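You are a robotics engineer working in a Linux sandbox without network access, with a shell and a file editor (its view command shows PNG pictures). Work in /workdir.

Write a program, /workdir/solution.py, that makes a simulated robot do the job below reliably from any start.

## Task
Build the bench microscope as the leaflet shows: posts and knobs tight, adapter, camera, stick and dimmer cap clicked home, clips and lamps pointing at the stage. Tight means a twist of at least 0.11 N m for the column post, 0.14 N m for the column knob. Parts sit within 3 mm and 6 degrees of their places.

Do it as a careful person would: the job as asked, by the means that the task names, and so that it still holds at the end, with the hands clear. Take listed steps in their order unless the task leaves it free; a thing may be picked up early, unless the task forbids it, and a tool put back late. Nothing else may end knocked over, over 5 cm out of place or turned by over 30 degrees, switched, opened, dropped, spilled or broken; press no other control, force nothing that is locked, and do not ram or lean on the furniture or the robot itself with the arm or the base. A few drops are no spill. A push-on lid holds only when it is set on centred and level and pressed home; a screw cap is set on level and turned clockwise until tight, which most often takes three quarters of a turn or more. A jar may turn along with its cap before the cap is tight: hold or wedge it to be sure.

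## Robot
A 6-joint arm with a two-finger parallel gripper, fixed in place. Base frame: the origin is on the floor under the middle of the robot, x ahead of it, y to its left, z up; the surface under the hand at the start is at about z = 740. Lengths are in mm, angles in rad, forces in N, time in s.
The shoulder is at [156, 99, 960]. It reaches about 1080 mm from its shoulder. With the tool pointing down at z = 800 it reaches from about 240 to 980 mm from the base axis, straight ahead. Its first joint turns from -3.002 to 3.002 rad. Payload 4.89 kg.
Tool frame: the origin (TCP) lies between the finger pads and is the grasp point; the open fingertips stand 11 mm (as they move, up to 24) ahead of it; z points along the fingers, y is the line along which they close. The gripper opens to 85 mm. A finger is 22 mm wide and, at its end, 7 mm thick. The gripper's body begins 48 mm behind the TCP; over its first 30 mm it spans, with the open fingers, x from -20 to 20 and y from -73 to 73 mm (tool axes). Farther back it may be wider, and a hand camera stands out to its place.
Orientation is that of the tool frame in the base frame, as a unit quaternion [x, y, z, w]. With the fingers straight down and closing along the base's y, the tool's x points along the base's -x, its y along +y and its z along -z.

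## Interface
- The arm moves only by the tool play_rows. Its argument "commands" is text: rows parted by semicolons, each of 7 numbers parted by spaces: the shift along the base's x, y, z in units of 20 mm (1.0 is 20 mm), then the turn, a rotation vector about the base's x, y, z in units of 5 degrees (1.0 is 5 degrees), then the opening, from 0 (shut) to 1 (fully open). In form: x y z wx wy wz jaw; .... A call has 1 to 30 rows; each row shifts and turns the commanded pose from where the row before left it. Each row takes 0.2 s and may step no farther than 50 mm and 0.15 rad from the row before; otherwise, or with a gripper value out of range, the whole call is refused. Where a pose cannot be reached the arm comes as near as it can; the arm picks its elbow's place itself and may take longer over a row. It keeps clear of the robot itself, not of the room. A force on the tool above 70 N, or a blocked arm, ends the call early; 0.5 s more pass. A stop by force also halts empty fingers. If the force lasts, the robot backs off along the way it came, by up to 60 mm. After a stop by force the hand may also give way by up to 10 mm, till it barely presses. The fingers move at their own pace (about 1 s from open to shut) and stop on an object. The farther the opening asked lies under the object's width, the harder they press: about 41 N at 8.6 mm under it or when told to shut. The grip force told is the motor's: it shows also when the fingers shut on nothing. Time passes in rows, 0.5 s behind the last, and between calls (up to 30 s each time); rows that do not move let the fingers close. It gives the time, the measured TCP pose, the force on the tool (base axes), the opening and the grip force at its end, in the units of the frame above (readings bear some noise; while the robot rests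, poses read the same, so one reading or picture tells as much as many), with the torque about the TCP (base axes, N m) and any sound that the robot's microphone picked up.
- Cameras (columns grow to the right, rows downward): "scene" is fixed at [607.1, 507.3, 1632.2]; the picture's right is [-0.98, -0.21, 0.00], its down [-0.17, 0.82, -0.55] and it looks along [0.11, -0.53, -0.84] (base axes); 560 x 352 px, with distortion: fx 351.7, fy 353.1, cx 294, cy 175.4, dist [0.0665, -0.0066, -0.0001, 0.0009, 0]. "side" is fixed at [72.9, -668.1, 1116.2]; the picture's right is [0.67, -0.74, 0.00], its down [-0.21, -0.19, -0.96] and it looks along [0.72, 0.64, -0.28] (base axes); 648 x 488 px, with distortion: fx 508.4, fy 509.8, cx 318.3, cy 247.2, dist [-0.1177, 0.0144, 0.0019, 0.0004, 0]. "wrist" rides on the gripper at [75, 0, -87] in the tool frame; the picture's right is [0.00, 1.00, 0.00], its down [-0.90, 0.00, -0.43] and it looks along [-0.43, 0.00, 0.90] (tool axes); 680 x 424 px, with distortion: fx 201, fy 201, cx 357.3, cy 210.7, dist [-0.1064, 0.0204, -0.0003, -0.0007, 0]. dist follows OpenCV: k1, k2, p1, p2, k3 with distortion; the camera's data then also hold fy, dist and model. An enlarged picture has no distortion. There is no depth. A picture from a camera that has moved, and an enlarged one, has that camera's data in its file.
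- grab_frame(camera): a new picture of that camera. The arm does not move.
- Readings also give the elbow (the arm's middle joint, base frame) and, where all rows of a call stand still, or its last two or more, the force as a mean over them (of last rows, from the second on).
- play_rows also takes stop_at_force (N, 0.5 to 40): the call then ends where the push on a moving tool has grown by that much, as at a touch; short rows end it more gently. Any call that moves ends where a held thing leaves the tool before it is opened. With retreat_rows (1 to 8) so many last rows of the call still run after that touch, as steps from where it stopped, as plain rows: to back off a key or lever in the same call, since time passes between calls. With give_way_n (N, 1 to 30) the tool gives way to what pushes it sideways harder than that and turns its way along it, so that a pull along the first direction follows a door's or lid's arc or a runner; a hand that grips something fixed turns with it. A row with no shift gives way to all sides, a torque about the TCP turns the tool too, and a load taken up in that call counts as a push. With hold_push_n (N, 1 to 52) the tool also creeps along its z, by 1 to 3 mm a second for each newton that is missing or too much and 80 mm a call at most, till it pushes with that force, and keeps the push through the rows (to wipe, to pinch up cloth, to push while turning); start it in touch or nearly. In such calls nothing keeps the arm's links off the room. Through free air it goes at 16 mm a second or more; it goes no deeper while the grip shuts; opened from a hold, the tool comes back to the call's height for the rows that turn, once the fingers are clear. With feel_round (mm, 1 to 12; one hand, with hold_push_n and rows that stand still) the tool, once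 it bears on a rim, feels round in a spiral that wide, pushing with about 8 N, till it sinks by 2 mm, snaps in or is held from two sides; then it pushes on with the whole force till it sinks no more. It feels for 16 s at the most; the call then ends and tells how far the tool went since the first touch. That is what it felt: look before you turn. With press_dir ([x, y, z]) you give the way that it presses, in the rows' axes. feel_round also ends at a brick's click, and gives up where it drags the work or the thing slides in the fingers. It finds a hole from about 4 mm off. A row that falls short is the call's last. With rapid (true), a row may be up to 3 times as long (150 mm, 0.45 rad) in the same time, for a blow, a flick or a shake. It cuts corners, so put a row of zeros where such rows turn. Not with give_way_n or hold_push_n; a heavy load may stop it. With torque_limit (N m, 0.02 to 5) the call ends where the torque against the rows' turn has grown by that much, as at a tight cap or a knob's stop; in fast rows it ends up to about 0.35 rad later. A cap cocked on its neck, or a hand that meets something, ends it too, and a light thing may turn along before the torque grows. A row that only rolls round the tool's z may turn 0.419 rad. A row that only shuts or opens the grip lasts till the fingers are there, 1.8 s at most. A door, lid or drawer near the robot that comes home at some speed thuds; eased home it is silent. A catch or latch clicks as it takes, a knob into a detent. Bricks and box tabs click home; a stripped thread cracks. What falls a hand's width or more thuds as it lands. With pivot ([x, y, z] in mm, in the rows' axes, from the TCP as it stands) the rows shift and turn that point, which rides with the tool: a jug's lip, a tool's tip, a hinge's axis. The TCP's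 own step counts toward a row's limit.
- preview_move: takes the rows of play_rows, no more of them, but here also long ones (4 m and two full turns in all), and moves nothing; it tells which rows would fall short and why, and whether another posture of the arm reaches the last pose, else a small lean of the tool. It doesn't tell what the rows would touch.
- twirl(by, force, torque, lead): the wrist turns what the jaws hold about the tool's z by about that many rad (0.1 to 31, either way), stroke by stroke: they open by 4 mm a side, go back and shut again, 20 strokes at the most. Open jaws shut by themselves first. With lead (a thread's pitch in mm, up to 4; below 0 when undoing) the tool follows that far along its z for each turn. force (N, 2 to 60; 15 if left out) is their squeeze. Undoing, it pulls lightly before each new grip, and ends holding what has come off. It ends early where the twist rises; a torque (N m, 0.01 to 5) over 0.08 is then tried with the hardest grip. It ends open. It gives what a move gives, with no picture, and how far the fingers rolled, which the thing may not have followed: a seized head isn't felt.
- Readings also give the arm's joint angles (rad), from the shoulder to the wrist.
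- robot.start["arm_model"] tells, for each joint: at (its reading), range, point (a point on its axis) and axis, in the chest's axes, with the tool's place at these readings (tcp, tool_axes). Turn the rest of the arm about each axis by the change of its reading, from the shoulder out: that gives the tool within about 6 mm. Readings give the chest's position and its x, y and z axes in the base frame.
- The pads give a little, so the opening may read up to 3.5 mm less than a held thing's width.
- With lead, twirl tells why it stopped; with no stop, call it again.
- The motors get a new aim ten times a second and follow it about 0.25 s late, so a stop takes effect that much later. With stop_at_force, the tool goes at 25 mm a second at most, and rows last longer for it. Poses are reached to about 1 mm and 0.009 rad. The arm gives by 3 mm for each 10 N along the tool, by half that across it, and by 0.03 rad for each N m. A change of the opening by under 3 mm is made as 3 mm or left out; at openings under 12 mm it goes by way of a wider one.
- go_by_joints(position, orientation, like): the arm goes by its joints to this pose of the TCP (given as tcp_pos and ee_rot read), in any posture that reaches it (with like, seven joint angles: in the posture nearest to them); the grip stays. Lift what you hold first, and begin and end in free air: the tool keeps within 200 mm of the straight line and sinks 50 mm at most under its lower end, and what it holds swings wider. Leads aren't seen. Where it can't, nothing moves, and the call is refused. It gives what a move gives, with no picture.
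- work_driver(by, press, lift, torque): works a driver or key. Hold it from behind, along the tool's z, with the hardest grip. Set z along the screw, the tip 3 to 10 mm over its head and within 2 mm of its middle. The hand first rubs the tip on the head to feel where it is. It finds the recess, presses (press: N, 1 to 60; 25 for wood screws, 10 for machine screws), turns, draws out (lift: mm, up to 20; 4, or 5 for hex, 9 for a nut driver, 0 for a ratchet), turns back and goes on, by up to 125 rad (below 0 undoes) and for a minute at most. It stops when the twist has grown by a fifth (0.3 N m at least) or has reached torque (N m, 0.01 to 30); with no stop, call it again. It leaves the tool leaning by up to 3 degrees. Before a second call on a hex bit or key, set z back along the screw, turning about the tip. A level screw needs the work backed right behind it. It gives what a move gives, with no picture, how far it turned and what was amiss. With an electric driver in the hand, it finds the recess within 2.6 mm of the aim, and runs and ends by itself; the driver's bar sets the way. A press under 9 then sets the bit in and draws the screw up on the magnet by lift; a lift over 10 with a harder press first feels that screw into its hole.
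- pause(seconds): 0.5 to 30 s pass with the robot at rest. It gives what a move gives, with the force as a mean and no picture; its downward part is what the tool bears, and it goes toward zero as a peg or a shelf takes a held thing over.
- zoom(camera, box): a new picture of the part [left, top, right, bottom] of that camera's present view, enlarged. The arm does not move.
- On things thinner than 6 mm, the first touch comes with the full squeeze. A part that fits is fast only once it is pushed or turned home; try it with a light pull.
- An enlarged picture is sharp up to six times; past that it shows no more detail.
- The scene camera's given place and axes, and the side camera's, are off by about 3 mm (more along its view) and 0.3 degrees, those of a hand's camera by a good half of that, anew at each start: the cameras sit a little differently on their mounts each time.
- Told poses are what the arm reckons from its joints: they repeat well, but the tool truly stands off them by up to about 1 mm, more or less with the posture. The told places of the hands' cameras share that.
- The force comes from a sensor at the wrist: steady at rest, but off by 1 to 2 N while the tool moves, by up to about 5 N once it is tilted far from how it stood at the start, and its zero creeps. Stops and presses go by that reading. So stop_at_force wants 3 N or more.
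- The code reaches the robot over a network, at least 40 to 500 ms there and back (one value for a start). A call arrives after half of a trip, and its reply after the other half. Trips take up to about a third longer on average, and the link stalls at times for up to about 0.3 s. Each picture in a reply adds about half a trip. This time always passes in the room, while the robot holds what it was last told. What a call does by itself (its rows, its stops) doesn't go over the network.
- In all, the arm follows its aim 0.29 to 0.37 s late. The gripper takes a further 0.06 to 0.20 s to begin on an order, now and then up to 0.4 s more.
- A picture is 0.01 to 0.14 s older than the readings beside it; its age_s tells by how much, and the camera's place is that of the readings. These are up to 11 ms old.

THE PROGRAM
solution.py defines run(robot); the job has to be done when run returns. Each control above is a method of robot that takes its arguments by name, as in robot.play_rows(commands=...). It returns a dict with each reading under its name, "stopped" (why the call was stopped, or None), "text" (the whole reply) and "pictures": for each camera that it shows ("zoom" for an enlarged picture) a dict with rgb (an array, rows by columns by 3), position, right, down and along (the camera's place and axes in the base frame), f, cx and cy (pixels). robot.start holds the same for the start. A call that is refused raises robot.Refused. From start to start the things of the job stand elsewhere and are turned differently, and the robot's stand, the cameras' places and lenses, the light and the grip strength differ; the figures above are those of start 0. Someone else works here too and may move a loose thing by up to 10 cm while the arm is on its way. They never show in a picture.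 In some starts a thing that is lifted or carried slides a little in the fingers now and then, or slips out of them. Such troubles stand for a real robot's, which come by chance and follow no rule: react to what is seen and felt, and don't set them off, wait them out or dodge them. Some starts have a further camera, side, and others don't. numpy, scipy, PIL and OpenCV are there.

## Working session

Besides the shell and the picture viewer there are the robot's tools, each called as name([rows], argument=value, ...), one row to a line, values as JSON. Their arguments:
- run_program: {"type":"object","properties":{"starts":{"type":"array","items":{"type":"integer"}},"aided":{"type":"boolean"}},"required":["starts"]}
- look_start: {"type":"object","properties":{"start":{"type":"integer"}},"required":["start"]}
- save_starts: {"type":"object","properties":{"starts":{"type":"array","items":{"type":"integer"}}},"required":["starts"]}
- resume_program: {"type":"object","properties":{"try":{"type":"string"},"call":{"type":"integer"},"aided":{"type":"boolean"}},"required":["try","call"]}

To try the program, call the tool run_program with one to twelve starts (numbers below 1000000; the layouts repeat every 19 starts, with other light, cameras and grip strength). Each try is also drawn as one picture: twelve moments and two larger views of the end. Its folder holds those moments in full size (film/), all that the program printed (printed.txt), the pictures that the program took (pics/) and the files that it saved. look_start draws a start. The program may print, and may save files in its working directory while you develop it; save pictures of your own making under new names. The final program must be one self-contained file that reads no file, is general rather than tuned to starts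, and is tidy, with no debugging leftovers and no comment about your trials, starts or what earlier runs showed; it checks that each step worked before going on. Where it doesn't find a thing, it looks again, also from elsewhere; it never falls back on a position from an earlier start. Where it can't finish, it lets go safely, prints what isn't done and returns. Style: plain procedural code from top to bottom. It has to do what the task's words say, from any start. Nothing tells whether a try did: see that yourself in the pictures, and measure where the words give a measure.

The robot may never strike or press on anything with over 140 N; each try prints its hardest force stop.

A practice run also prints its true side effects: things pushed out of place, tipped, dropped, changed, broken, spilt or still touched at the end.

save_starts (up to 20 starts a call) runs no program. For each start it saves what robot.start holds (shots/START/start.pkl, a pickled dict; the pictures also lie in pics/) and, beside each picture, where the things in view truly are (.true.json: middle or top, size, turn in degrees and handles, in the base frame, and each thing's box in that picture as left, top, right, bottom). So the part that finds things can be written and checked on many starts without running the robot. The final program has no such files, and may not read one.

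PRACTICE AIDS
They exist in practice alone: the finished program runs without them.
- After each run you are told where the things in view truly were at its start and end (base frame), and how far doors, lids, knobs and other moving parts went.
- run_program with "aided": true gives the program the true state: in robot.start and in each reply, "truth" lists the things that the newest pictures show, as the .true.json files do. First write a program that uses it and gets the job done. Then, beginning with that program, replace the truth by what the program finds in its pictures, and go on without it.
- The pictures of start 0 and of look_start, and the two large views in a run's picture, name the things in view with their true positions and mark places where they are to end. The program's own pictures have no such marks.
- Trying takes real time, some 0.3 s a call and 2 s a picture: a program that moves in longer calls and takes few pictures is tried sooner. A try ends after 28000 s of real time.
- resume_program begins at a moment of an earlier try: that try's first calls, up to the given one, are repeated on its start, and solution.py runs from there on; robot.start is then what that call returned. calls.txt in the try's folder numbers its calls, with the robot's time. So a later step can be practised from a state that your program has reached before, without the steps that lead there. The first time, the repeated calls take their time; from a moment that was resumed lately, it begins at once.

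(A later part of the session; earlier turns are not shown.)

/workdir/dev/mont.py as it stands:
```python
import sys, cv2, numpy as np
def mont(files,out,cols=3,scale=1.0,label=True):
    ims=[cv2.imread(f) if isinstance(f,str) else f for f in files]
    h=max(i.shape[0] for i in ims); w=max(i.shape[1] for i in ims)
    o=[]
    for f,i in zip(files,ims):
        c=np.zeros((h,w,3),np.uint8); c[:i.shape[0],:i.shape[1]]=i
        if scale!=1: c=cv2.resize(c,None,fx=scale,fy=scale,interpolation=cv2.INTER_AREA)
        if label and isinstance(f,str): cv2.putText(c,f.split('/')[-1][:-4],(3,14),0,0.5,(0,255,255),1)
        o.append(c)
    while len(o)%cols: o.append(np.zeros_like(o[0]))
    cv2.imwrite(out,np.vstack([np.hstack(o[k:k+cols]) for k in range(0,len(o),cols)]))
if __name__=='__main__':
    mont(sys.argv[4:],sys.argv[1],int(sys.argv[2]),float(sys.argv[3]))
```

View /tmp/a.png

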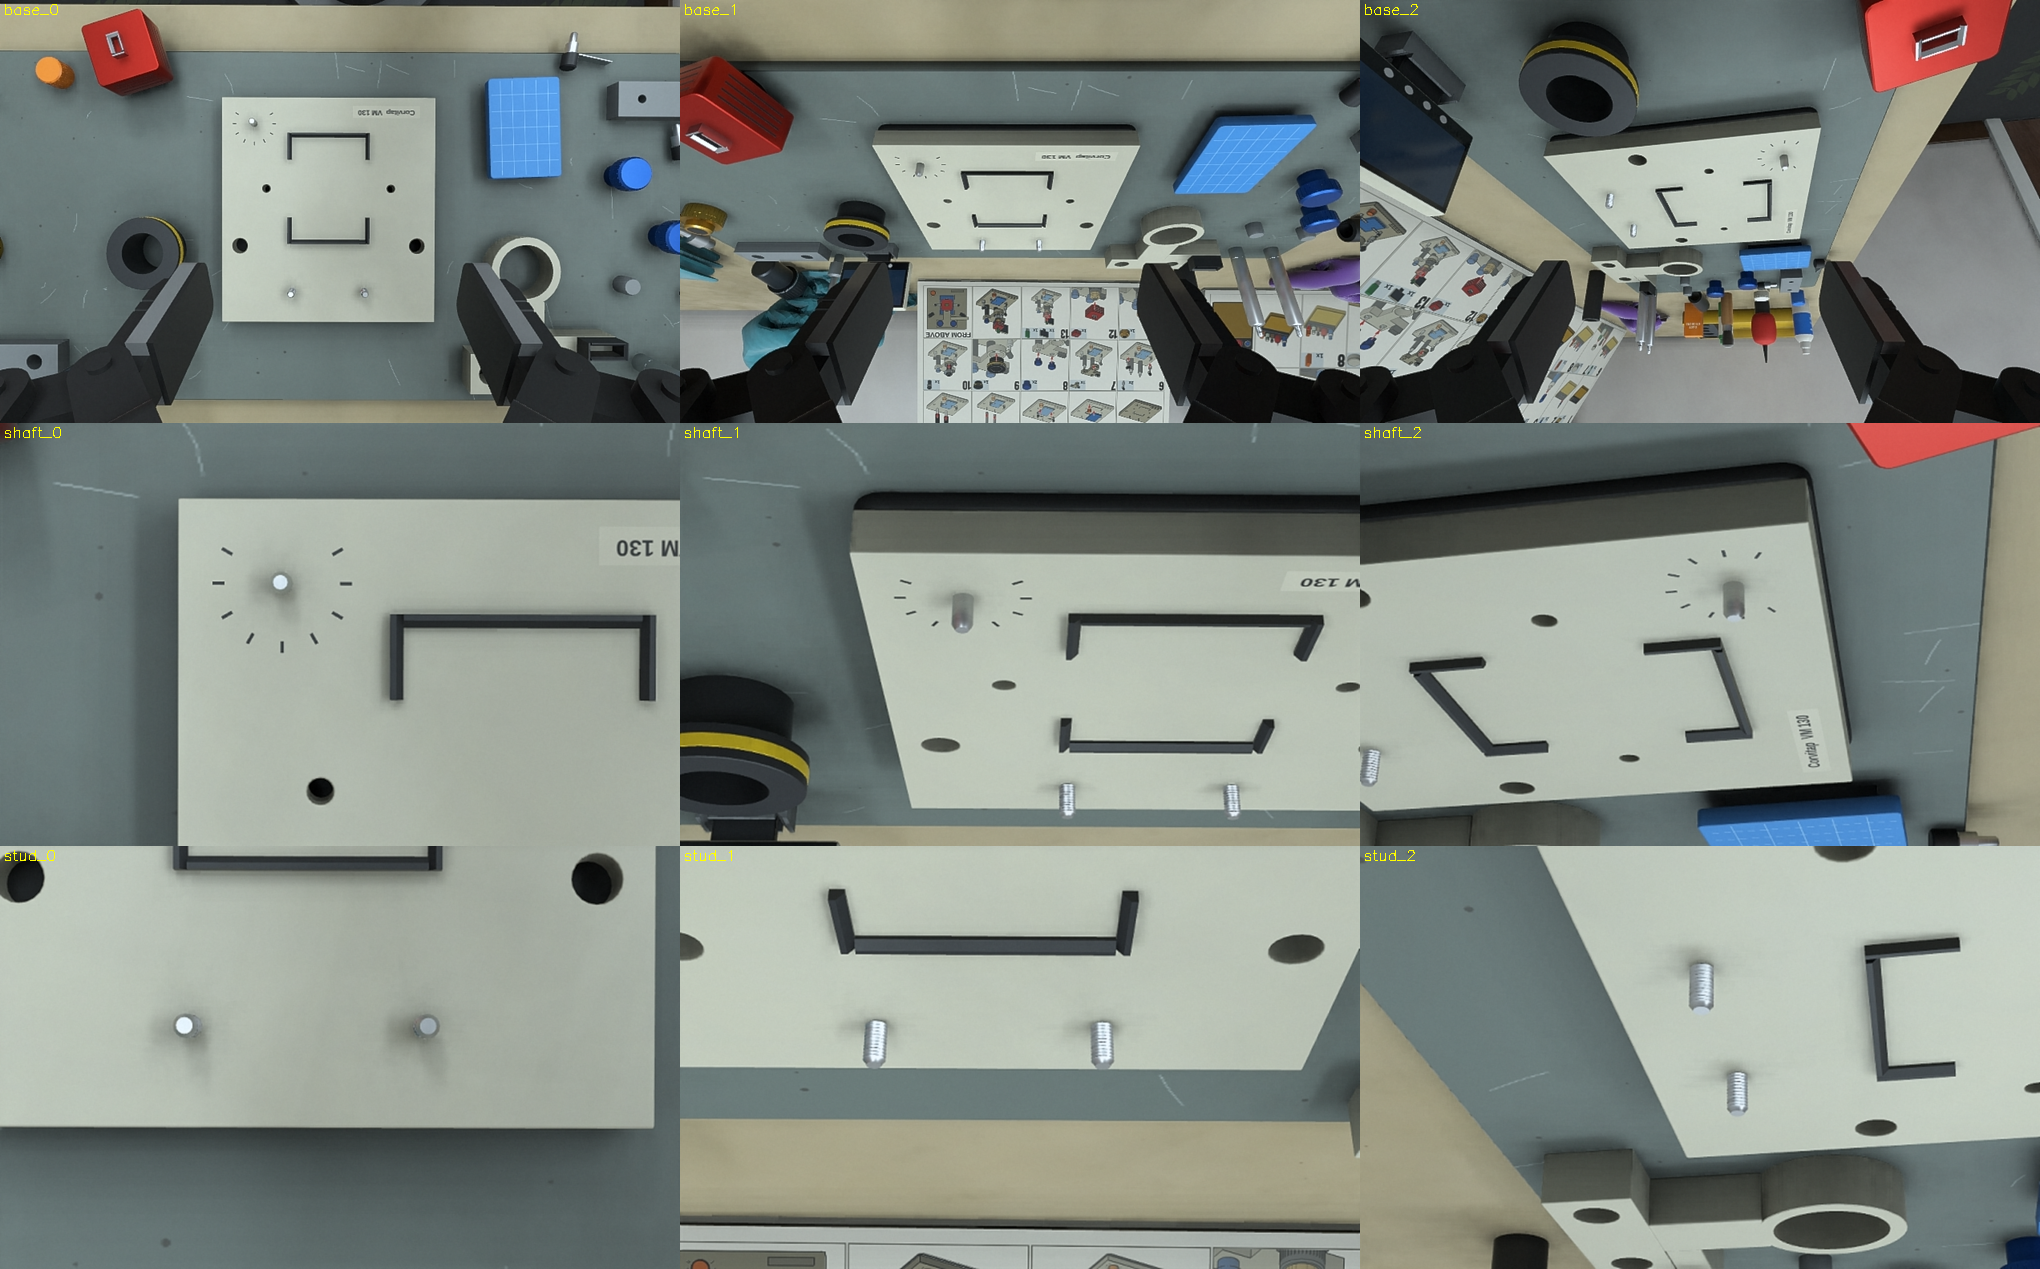

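View /tmp/b.png

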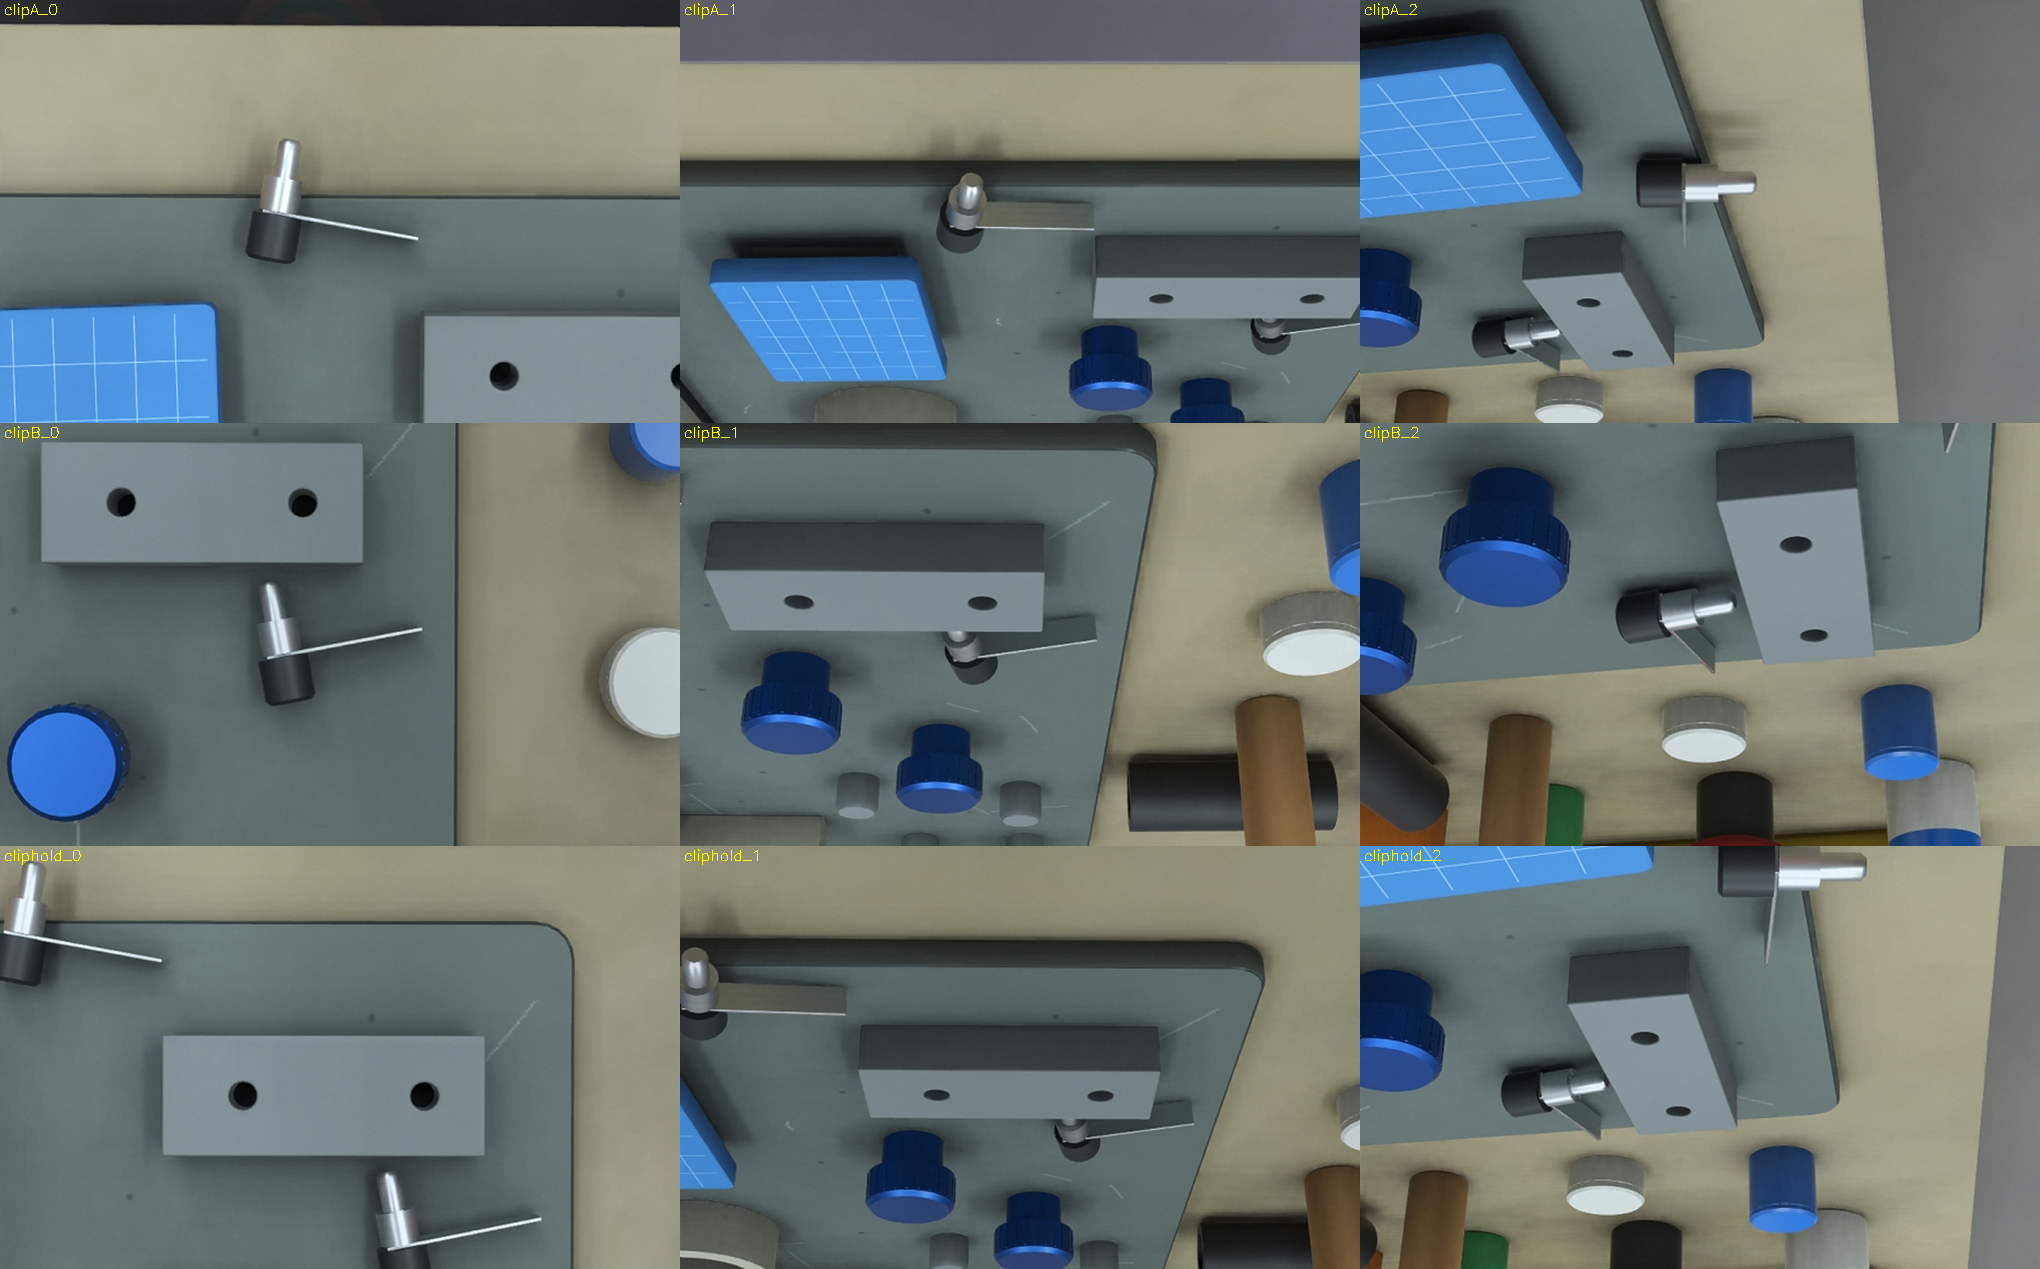

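```bash
cd /workdir; M=runs/004_start0/my; python3 dev/mont.py /tmp/a.png 3 1 $M/{cam,cap,stick,adapter}_{0,1,2}.png;  python3 dev/mont.py /tmp/b.png 3 1 $M/{lampL,lamp,lens,monitor}_{0,1,2}.png; python3 dev/mont.py /tmp/c.png 3 1 $M/{ring,arm,post,tube}_{0,1,2}.png
```

```text
(no output)
```

View /tmp/a.png

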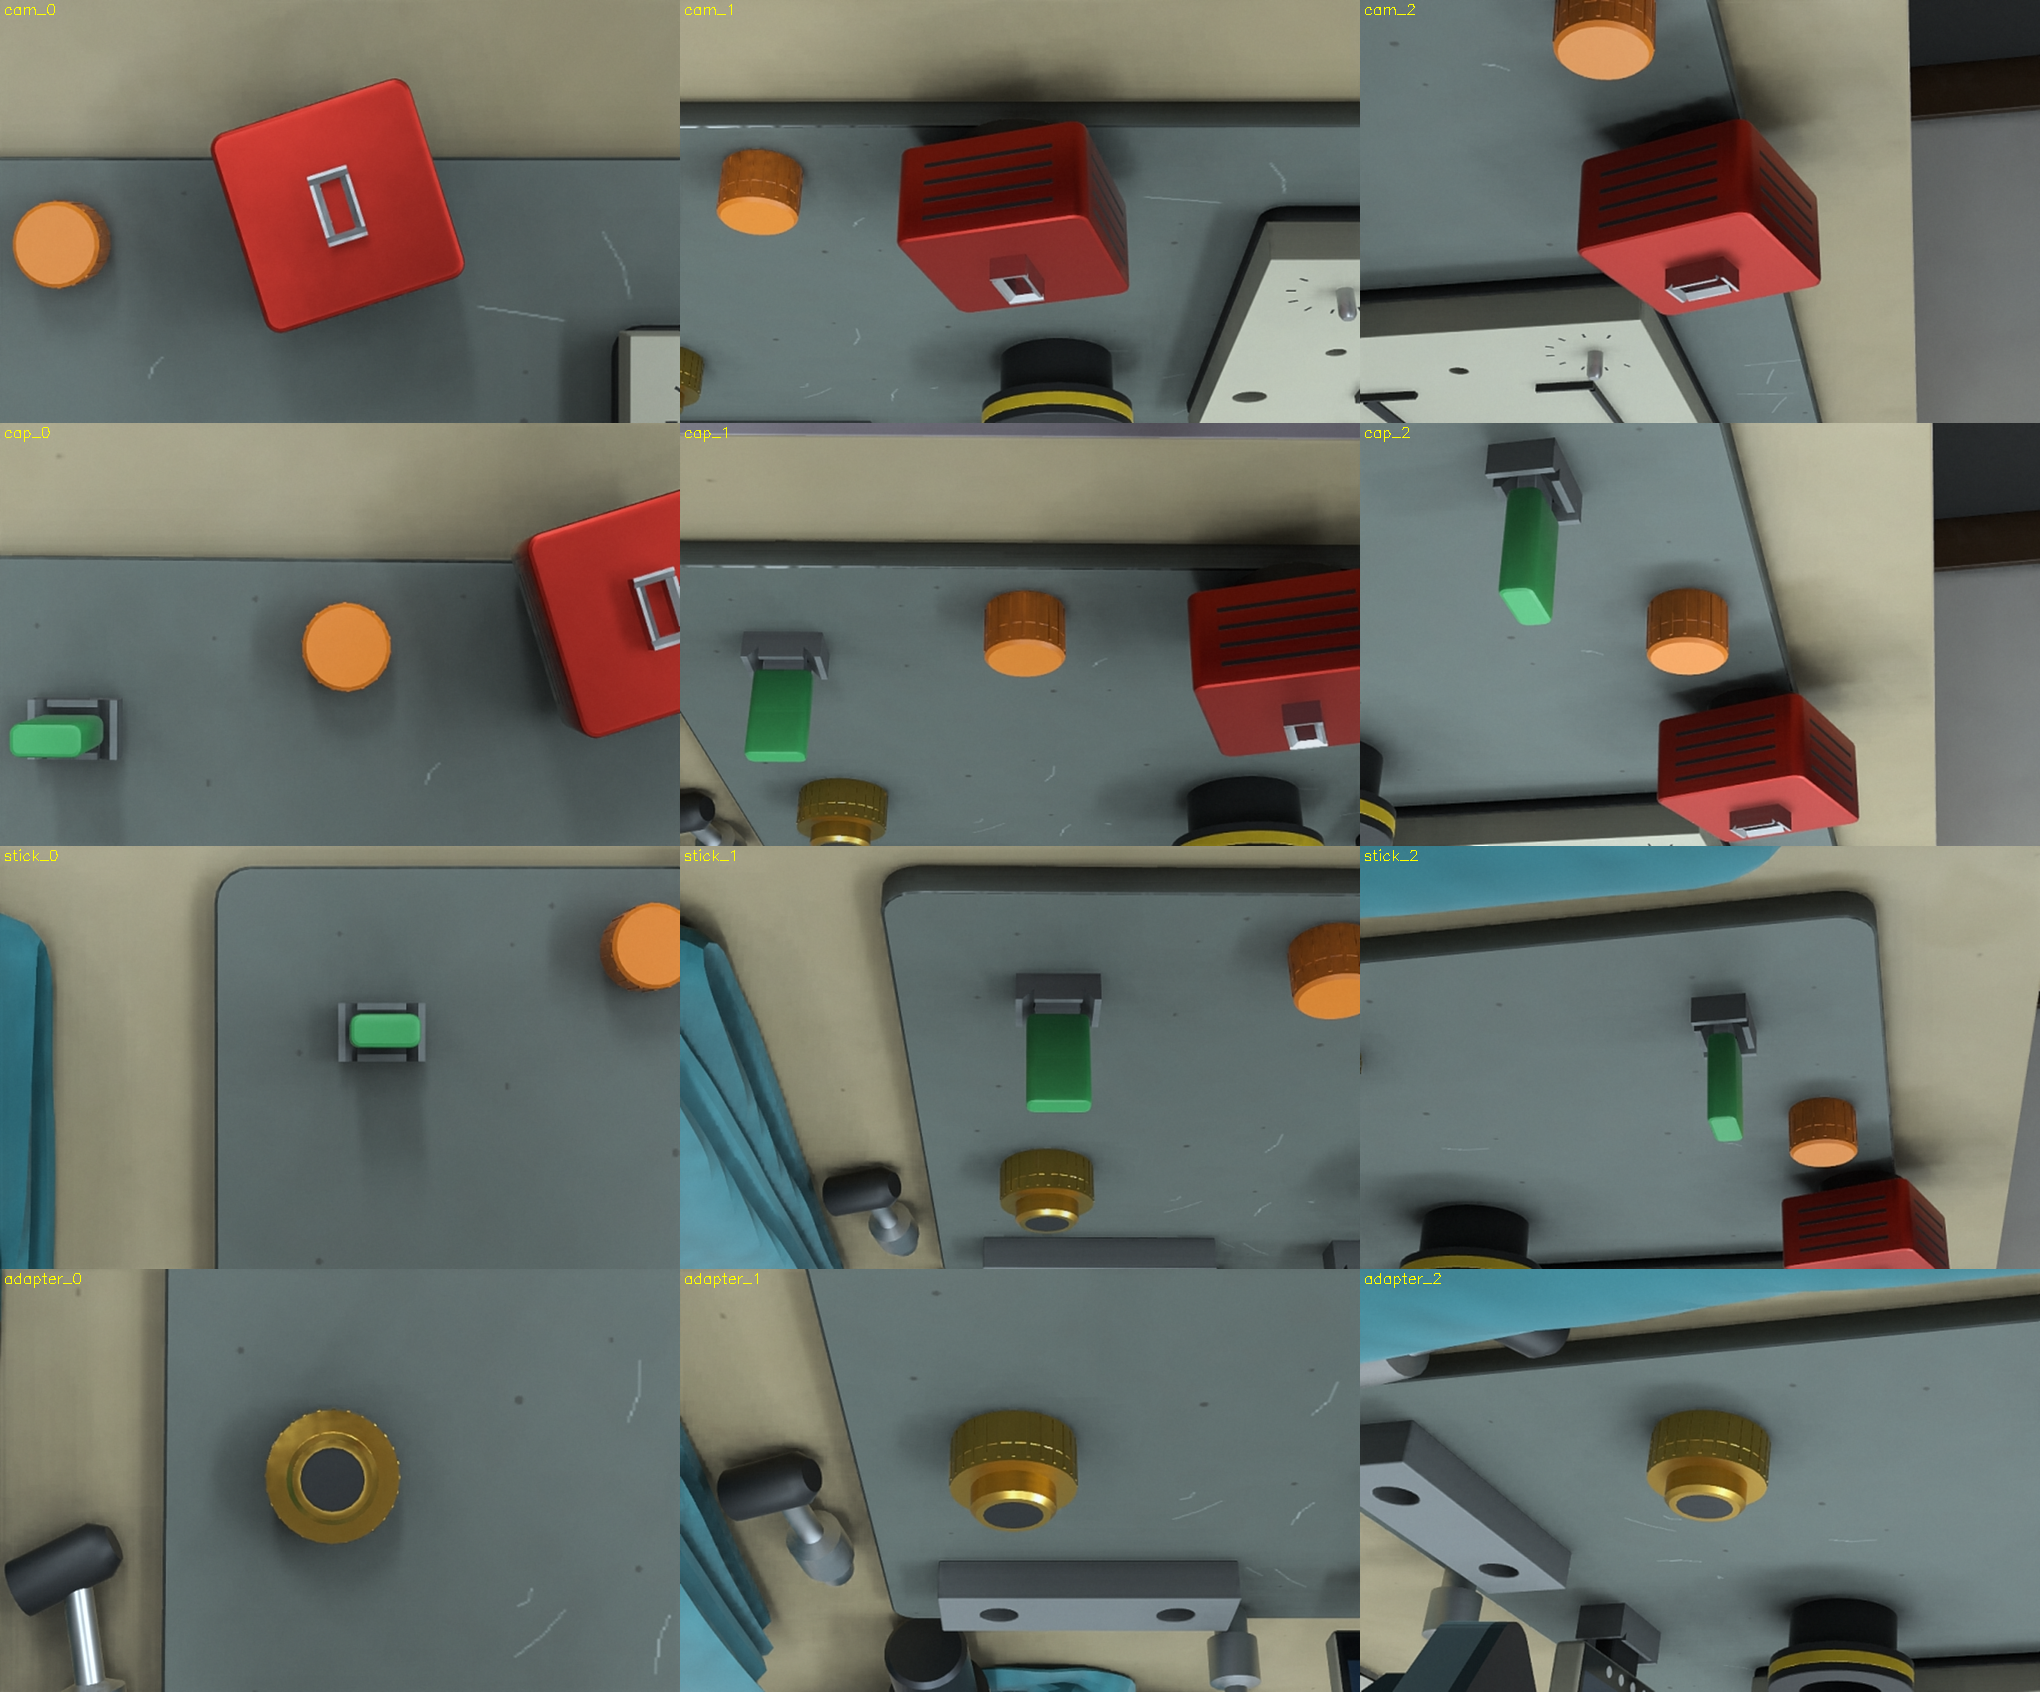

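View /tmp/b.png

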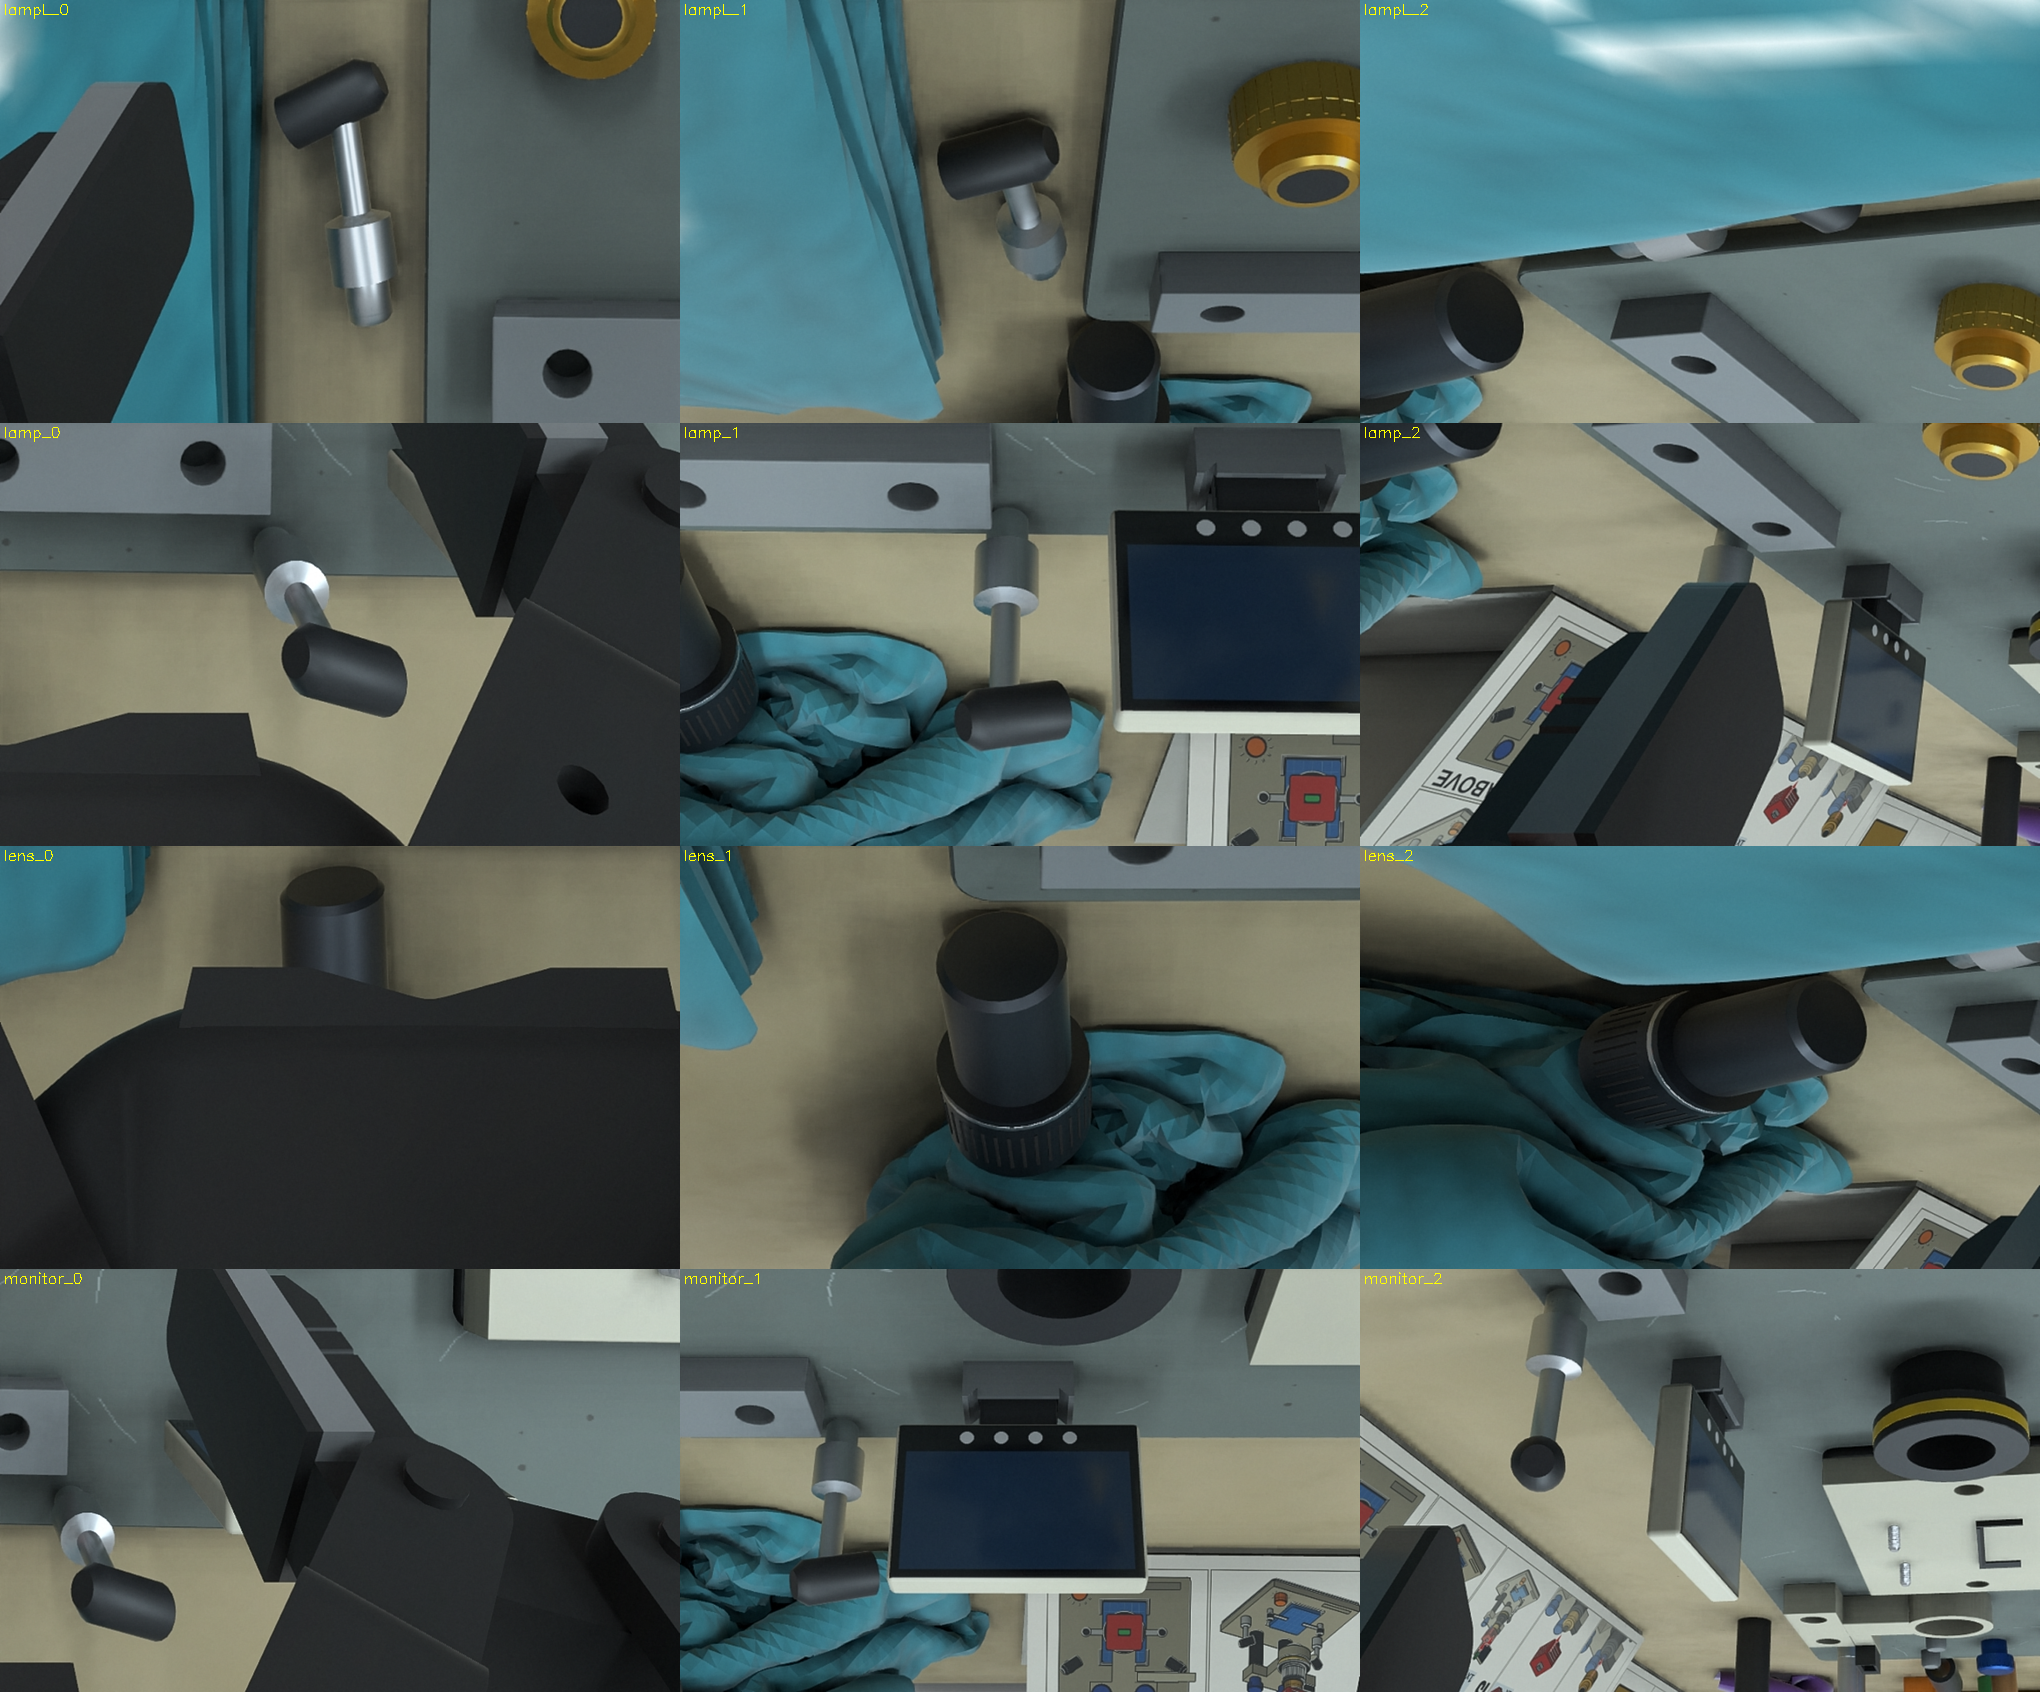

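View /tmp/c.png

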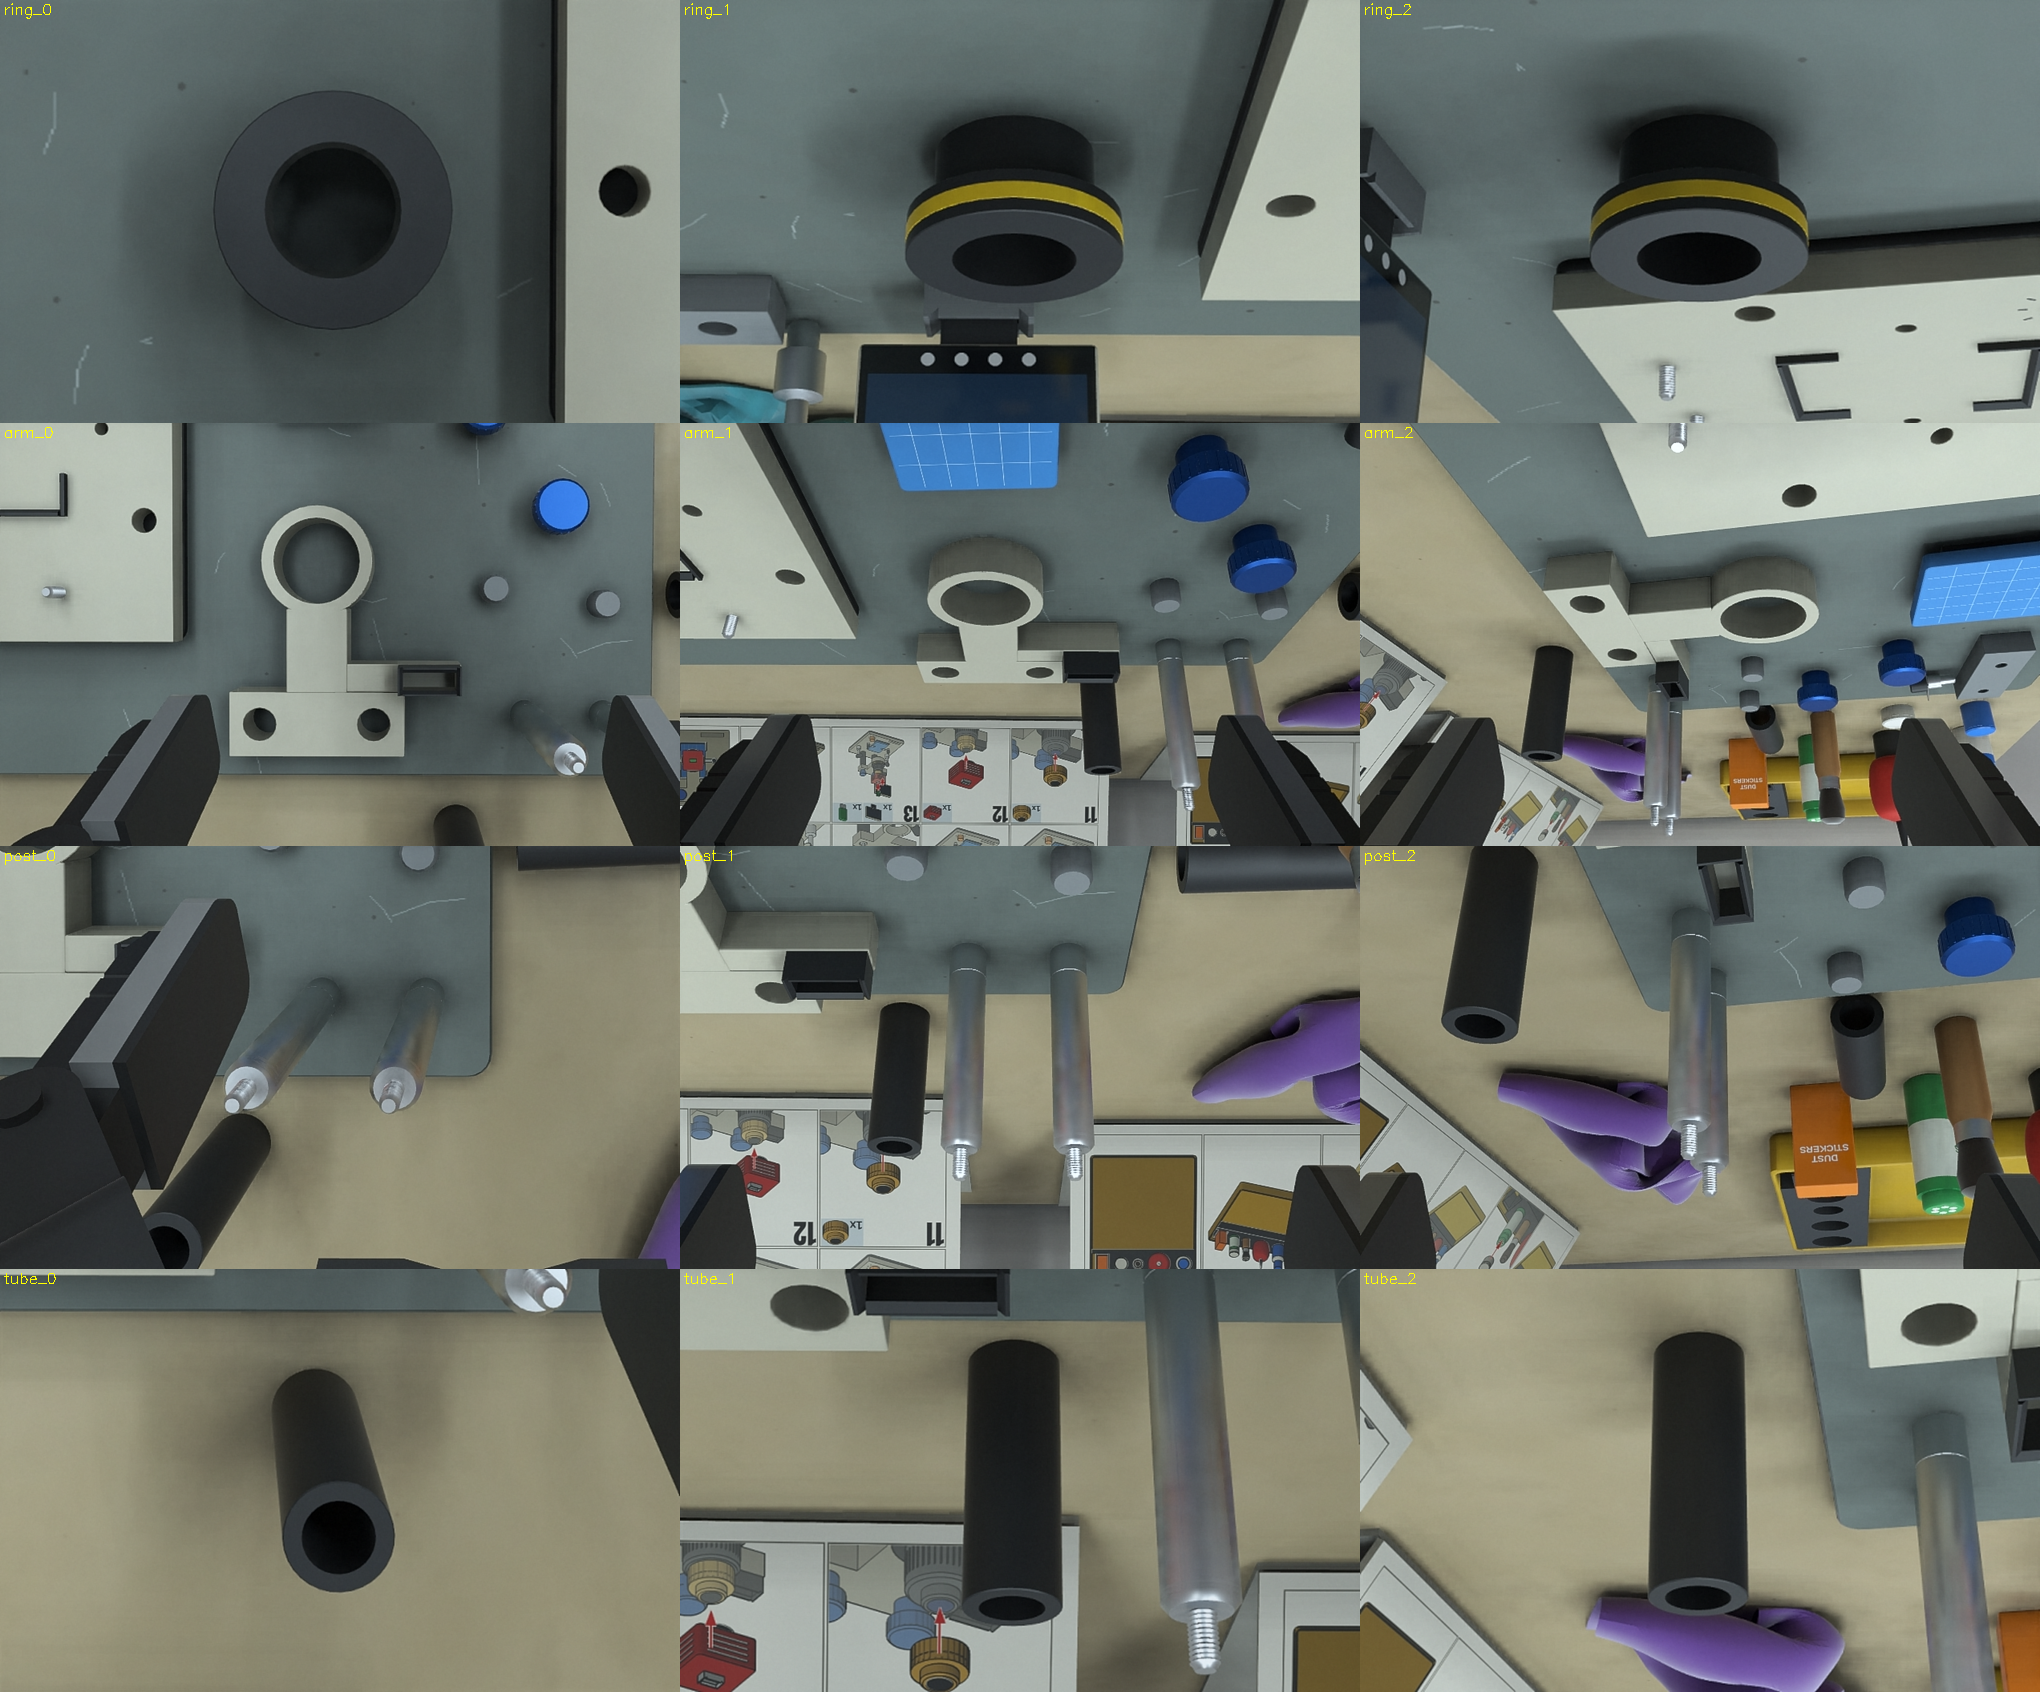

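```bash
cd /workdir
cat > dev/tri.py <<'EOF'
import pickle, numpy as np
M='/workdir/runs/004_start0/my/'
def L(n): return pickle.load(open(M+n+'.pkl','rb'))
def ray(c,u,v):
    d=(u-c['cx'])/c['f']*c['right']+(v-c['cy'])/c['f']*c['down']+c['along']; return c['position'],d/np.linalg.norm(d)
def tri(*obs):
    Am=np.zeros((3,3)); b=np.zeros(3)
    for n,u,v in obs:
        o,d=ray(L(n),u,v); Q=np.eye(3)-np.outer(d,d); Am+=Q; b+=Q@o
    return np.linalg.solve(Am,b).round(1)
def onz(n,u,v,z):
    o,d=ray(L(n),u,v); return (o+d*(z-o[2])/d[2]).round(1)
if __name__=='__main__':
    print('corner',tri(('shaft_0',178.5,499-423),('shaft_1',850-680,551-423),('shaft_2',1808-1360,521-423)))
    print('hole',tri(('shaft_0',320,791-423),('shaft_1',1004-680,685-423),('shaft_2',1544-1360,620-423)))
    print('shaft top',tri(('shaft_0',280,582-423),('shaft_1',963-680,628-423),('shaft_2',1734-1360,616-423)))
    print('stud top',tri(('stud_0',184,1025-846),('stud_1',874-680,1064-846),('stud_2',1702-1360,1010-846)))
    print('stud top',tri(('stud_0',428,1026-846),('stud_1',1102-680,1065-846),('stud_2',1738-1360,1112-846)))
    for uv in [(222,97),(435,97),(434,321),(222,321),(266,188),(391,188),(240,245),(417,246),(288,133),(369,133),(288,159),(288,218),(288,244),(369,244)]: print(uv,onz('base_0',*uv,768))
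    c=L('base_0'); print({k:v for k,v in c.items() if k!='rgb'})
EOF
python3 dev/tri.py
```

```text
corner [ 625.2 -161.7  764.6]
hole [ 700.8 -125.4  764.5]
shaft top [ 647.1 -135.1  773.8]
stud top [ 786.8 -103.2  777. ]
stud top [787.1 -43.6 776.8]
(222, 97) [ 624.7 -160.7  768. ]
(435, 97) [624.8  14.9 768. ]
(434, 321) [810.1  14.2 768. ]
(222, 321) [ 809.7 -161.5  768. ]
(266, 188) [ 699.7 -124.7  768. ]
(391, 188) [699.8 -21.5 768. ]
(240, 245) [ 746.7 -146.3  768. ]
(417, 246) [7.478e+02 1.000e-01 7.680e+02]
(288, 133) [ 654.3 -106.4  768. ]
(369, 133) [654.4 -39.6 768. ]
(288, 159) [ 675.8 -106.5  768. ]
(288, 218) [ 724.5 -106.6  768. ]
(288, 244) [ 746.  -106.7  768. ]
(369, 244) [746.1 -39.7 768. ]
{'position': array([ 717.6,  -66.4, 1066. ]), 'right': array([0.0013, 1.    , 0.0021]), 'down': array([ 1.    , -0.0014,  0.0088]), 'along': array([ 0.0088,  0.0021, -1.    ]), 'f': 360.5, 'cx': 337.4, 'cy': 212.8, 'age_s': 0.094, 'tcp': array([749.1, -66.6, 954.4]), 'R': array([[-9.06616375e-01,  4.32331598e-04, -4.21955640e-01],
       [-4.32331598e-04,  9.99997998e-01,  1.95349833e-03],
       [ 4.21955640e-01,  1.95349833e-03, -9.06614373e-01]]), 'target': array([720., -65., 765.])}
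```

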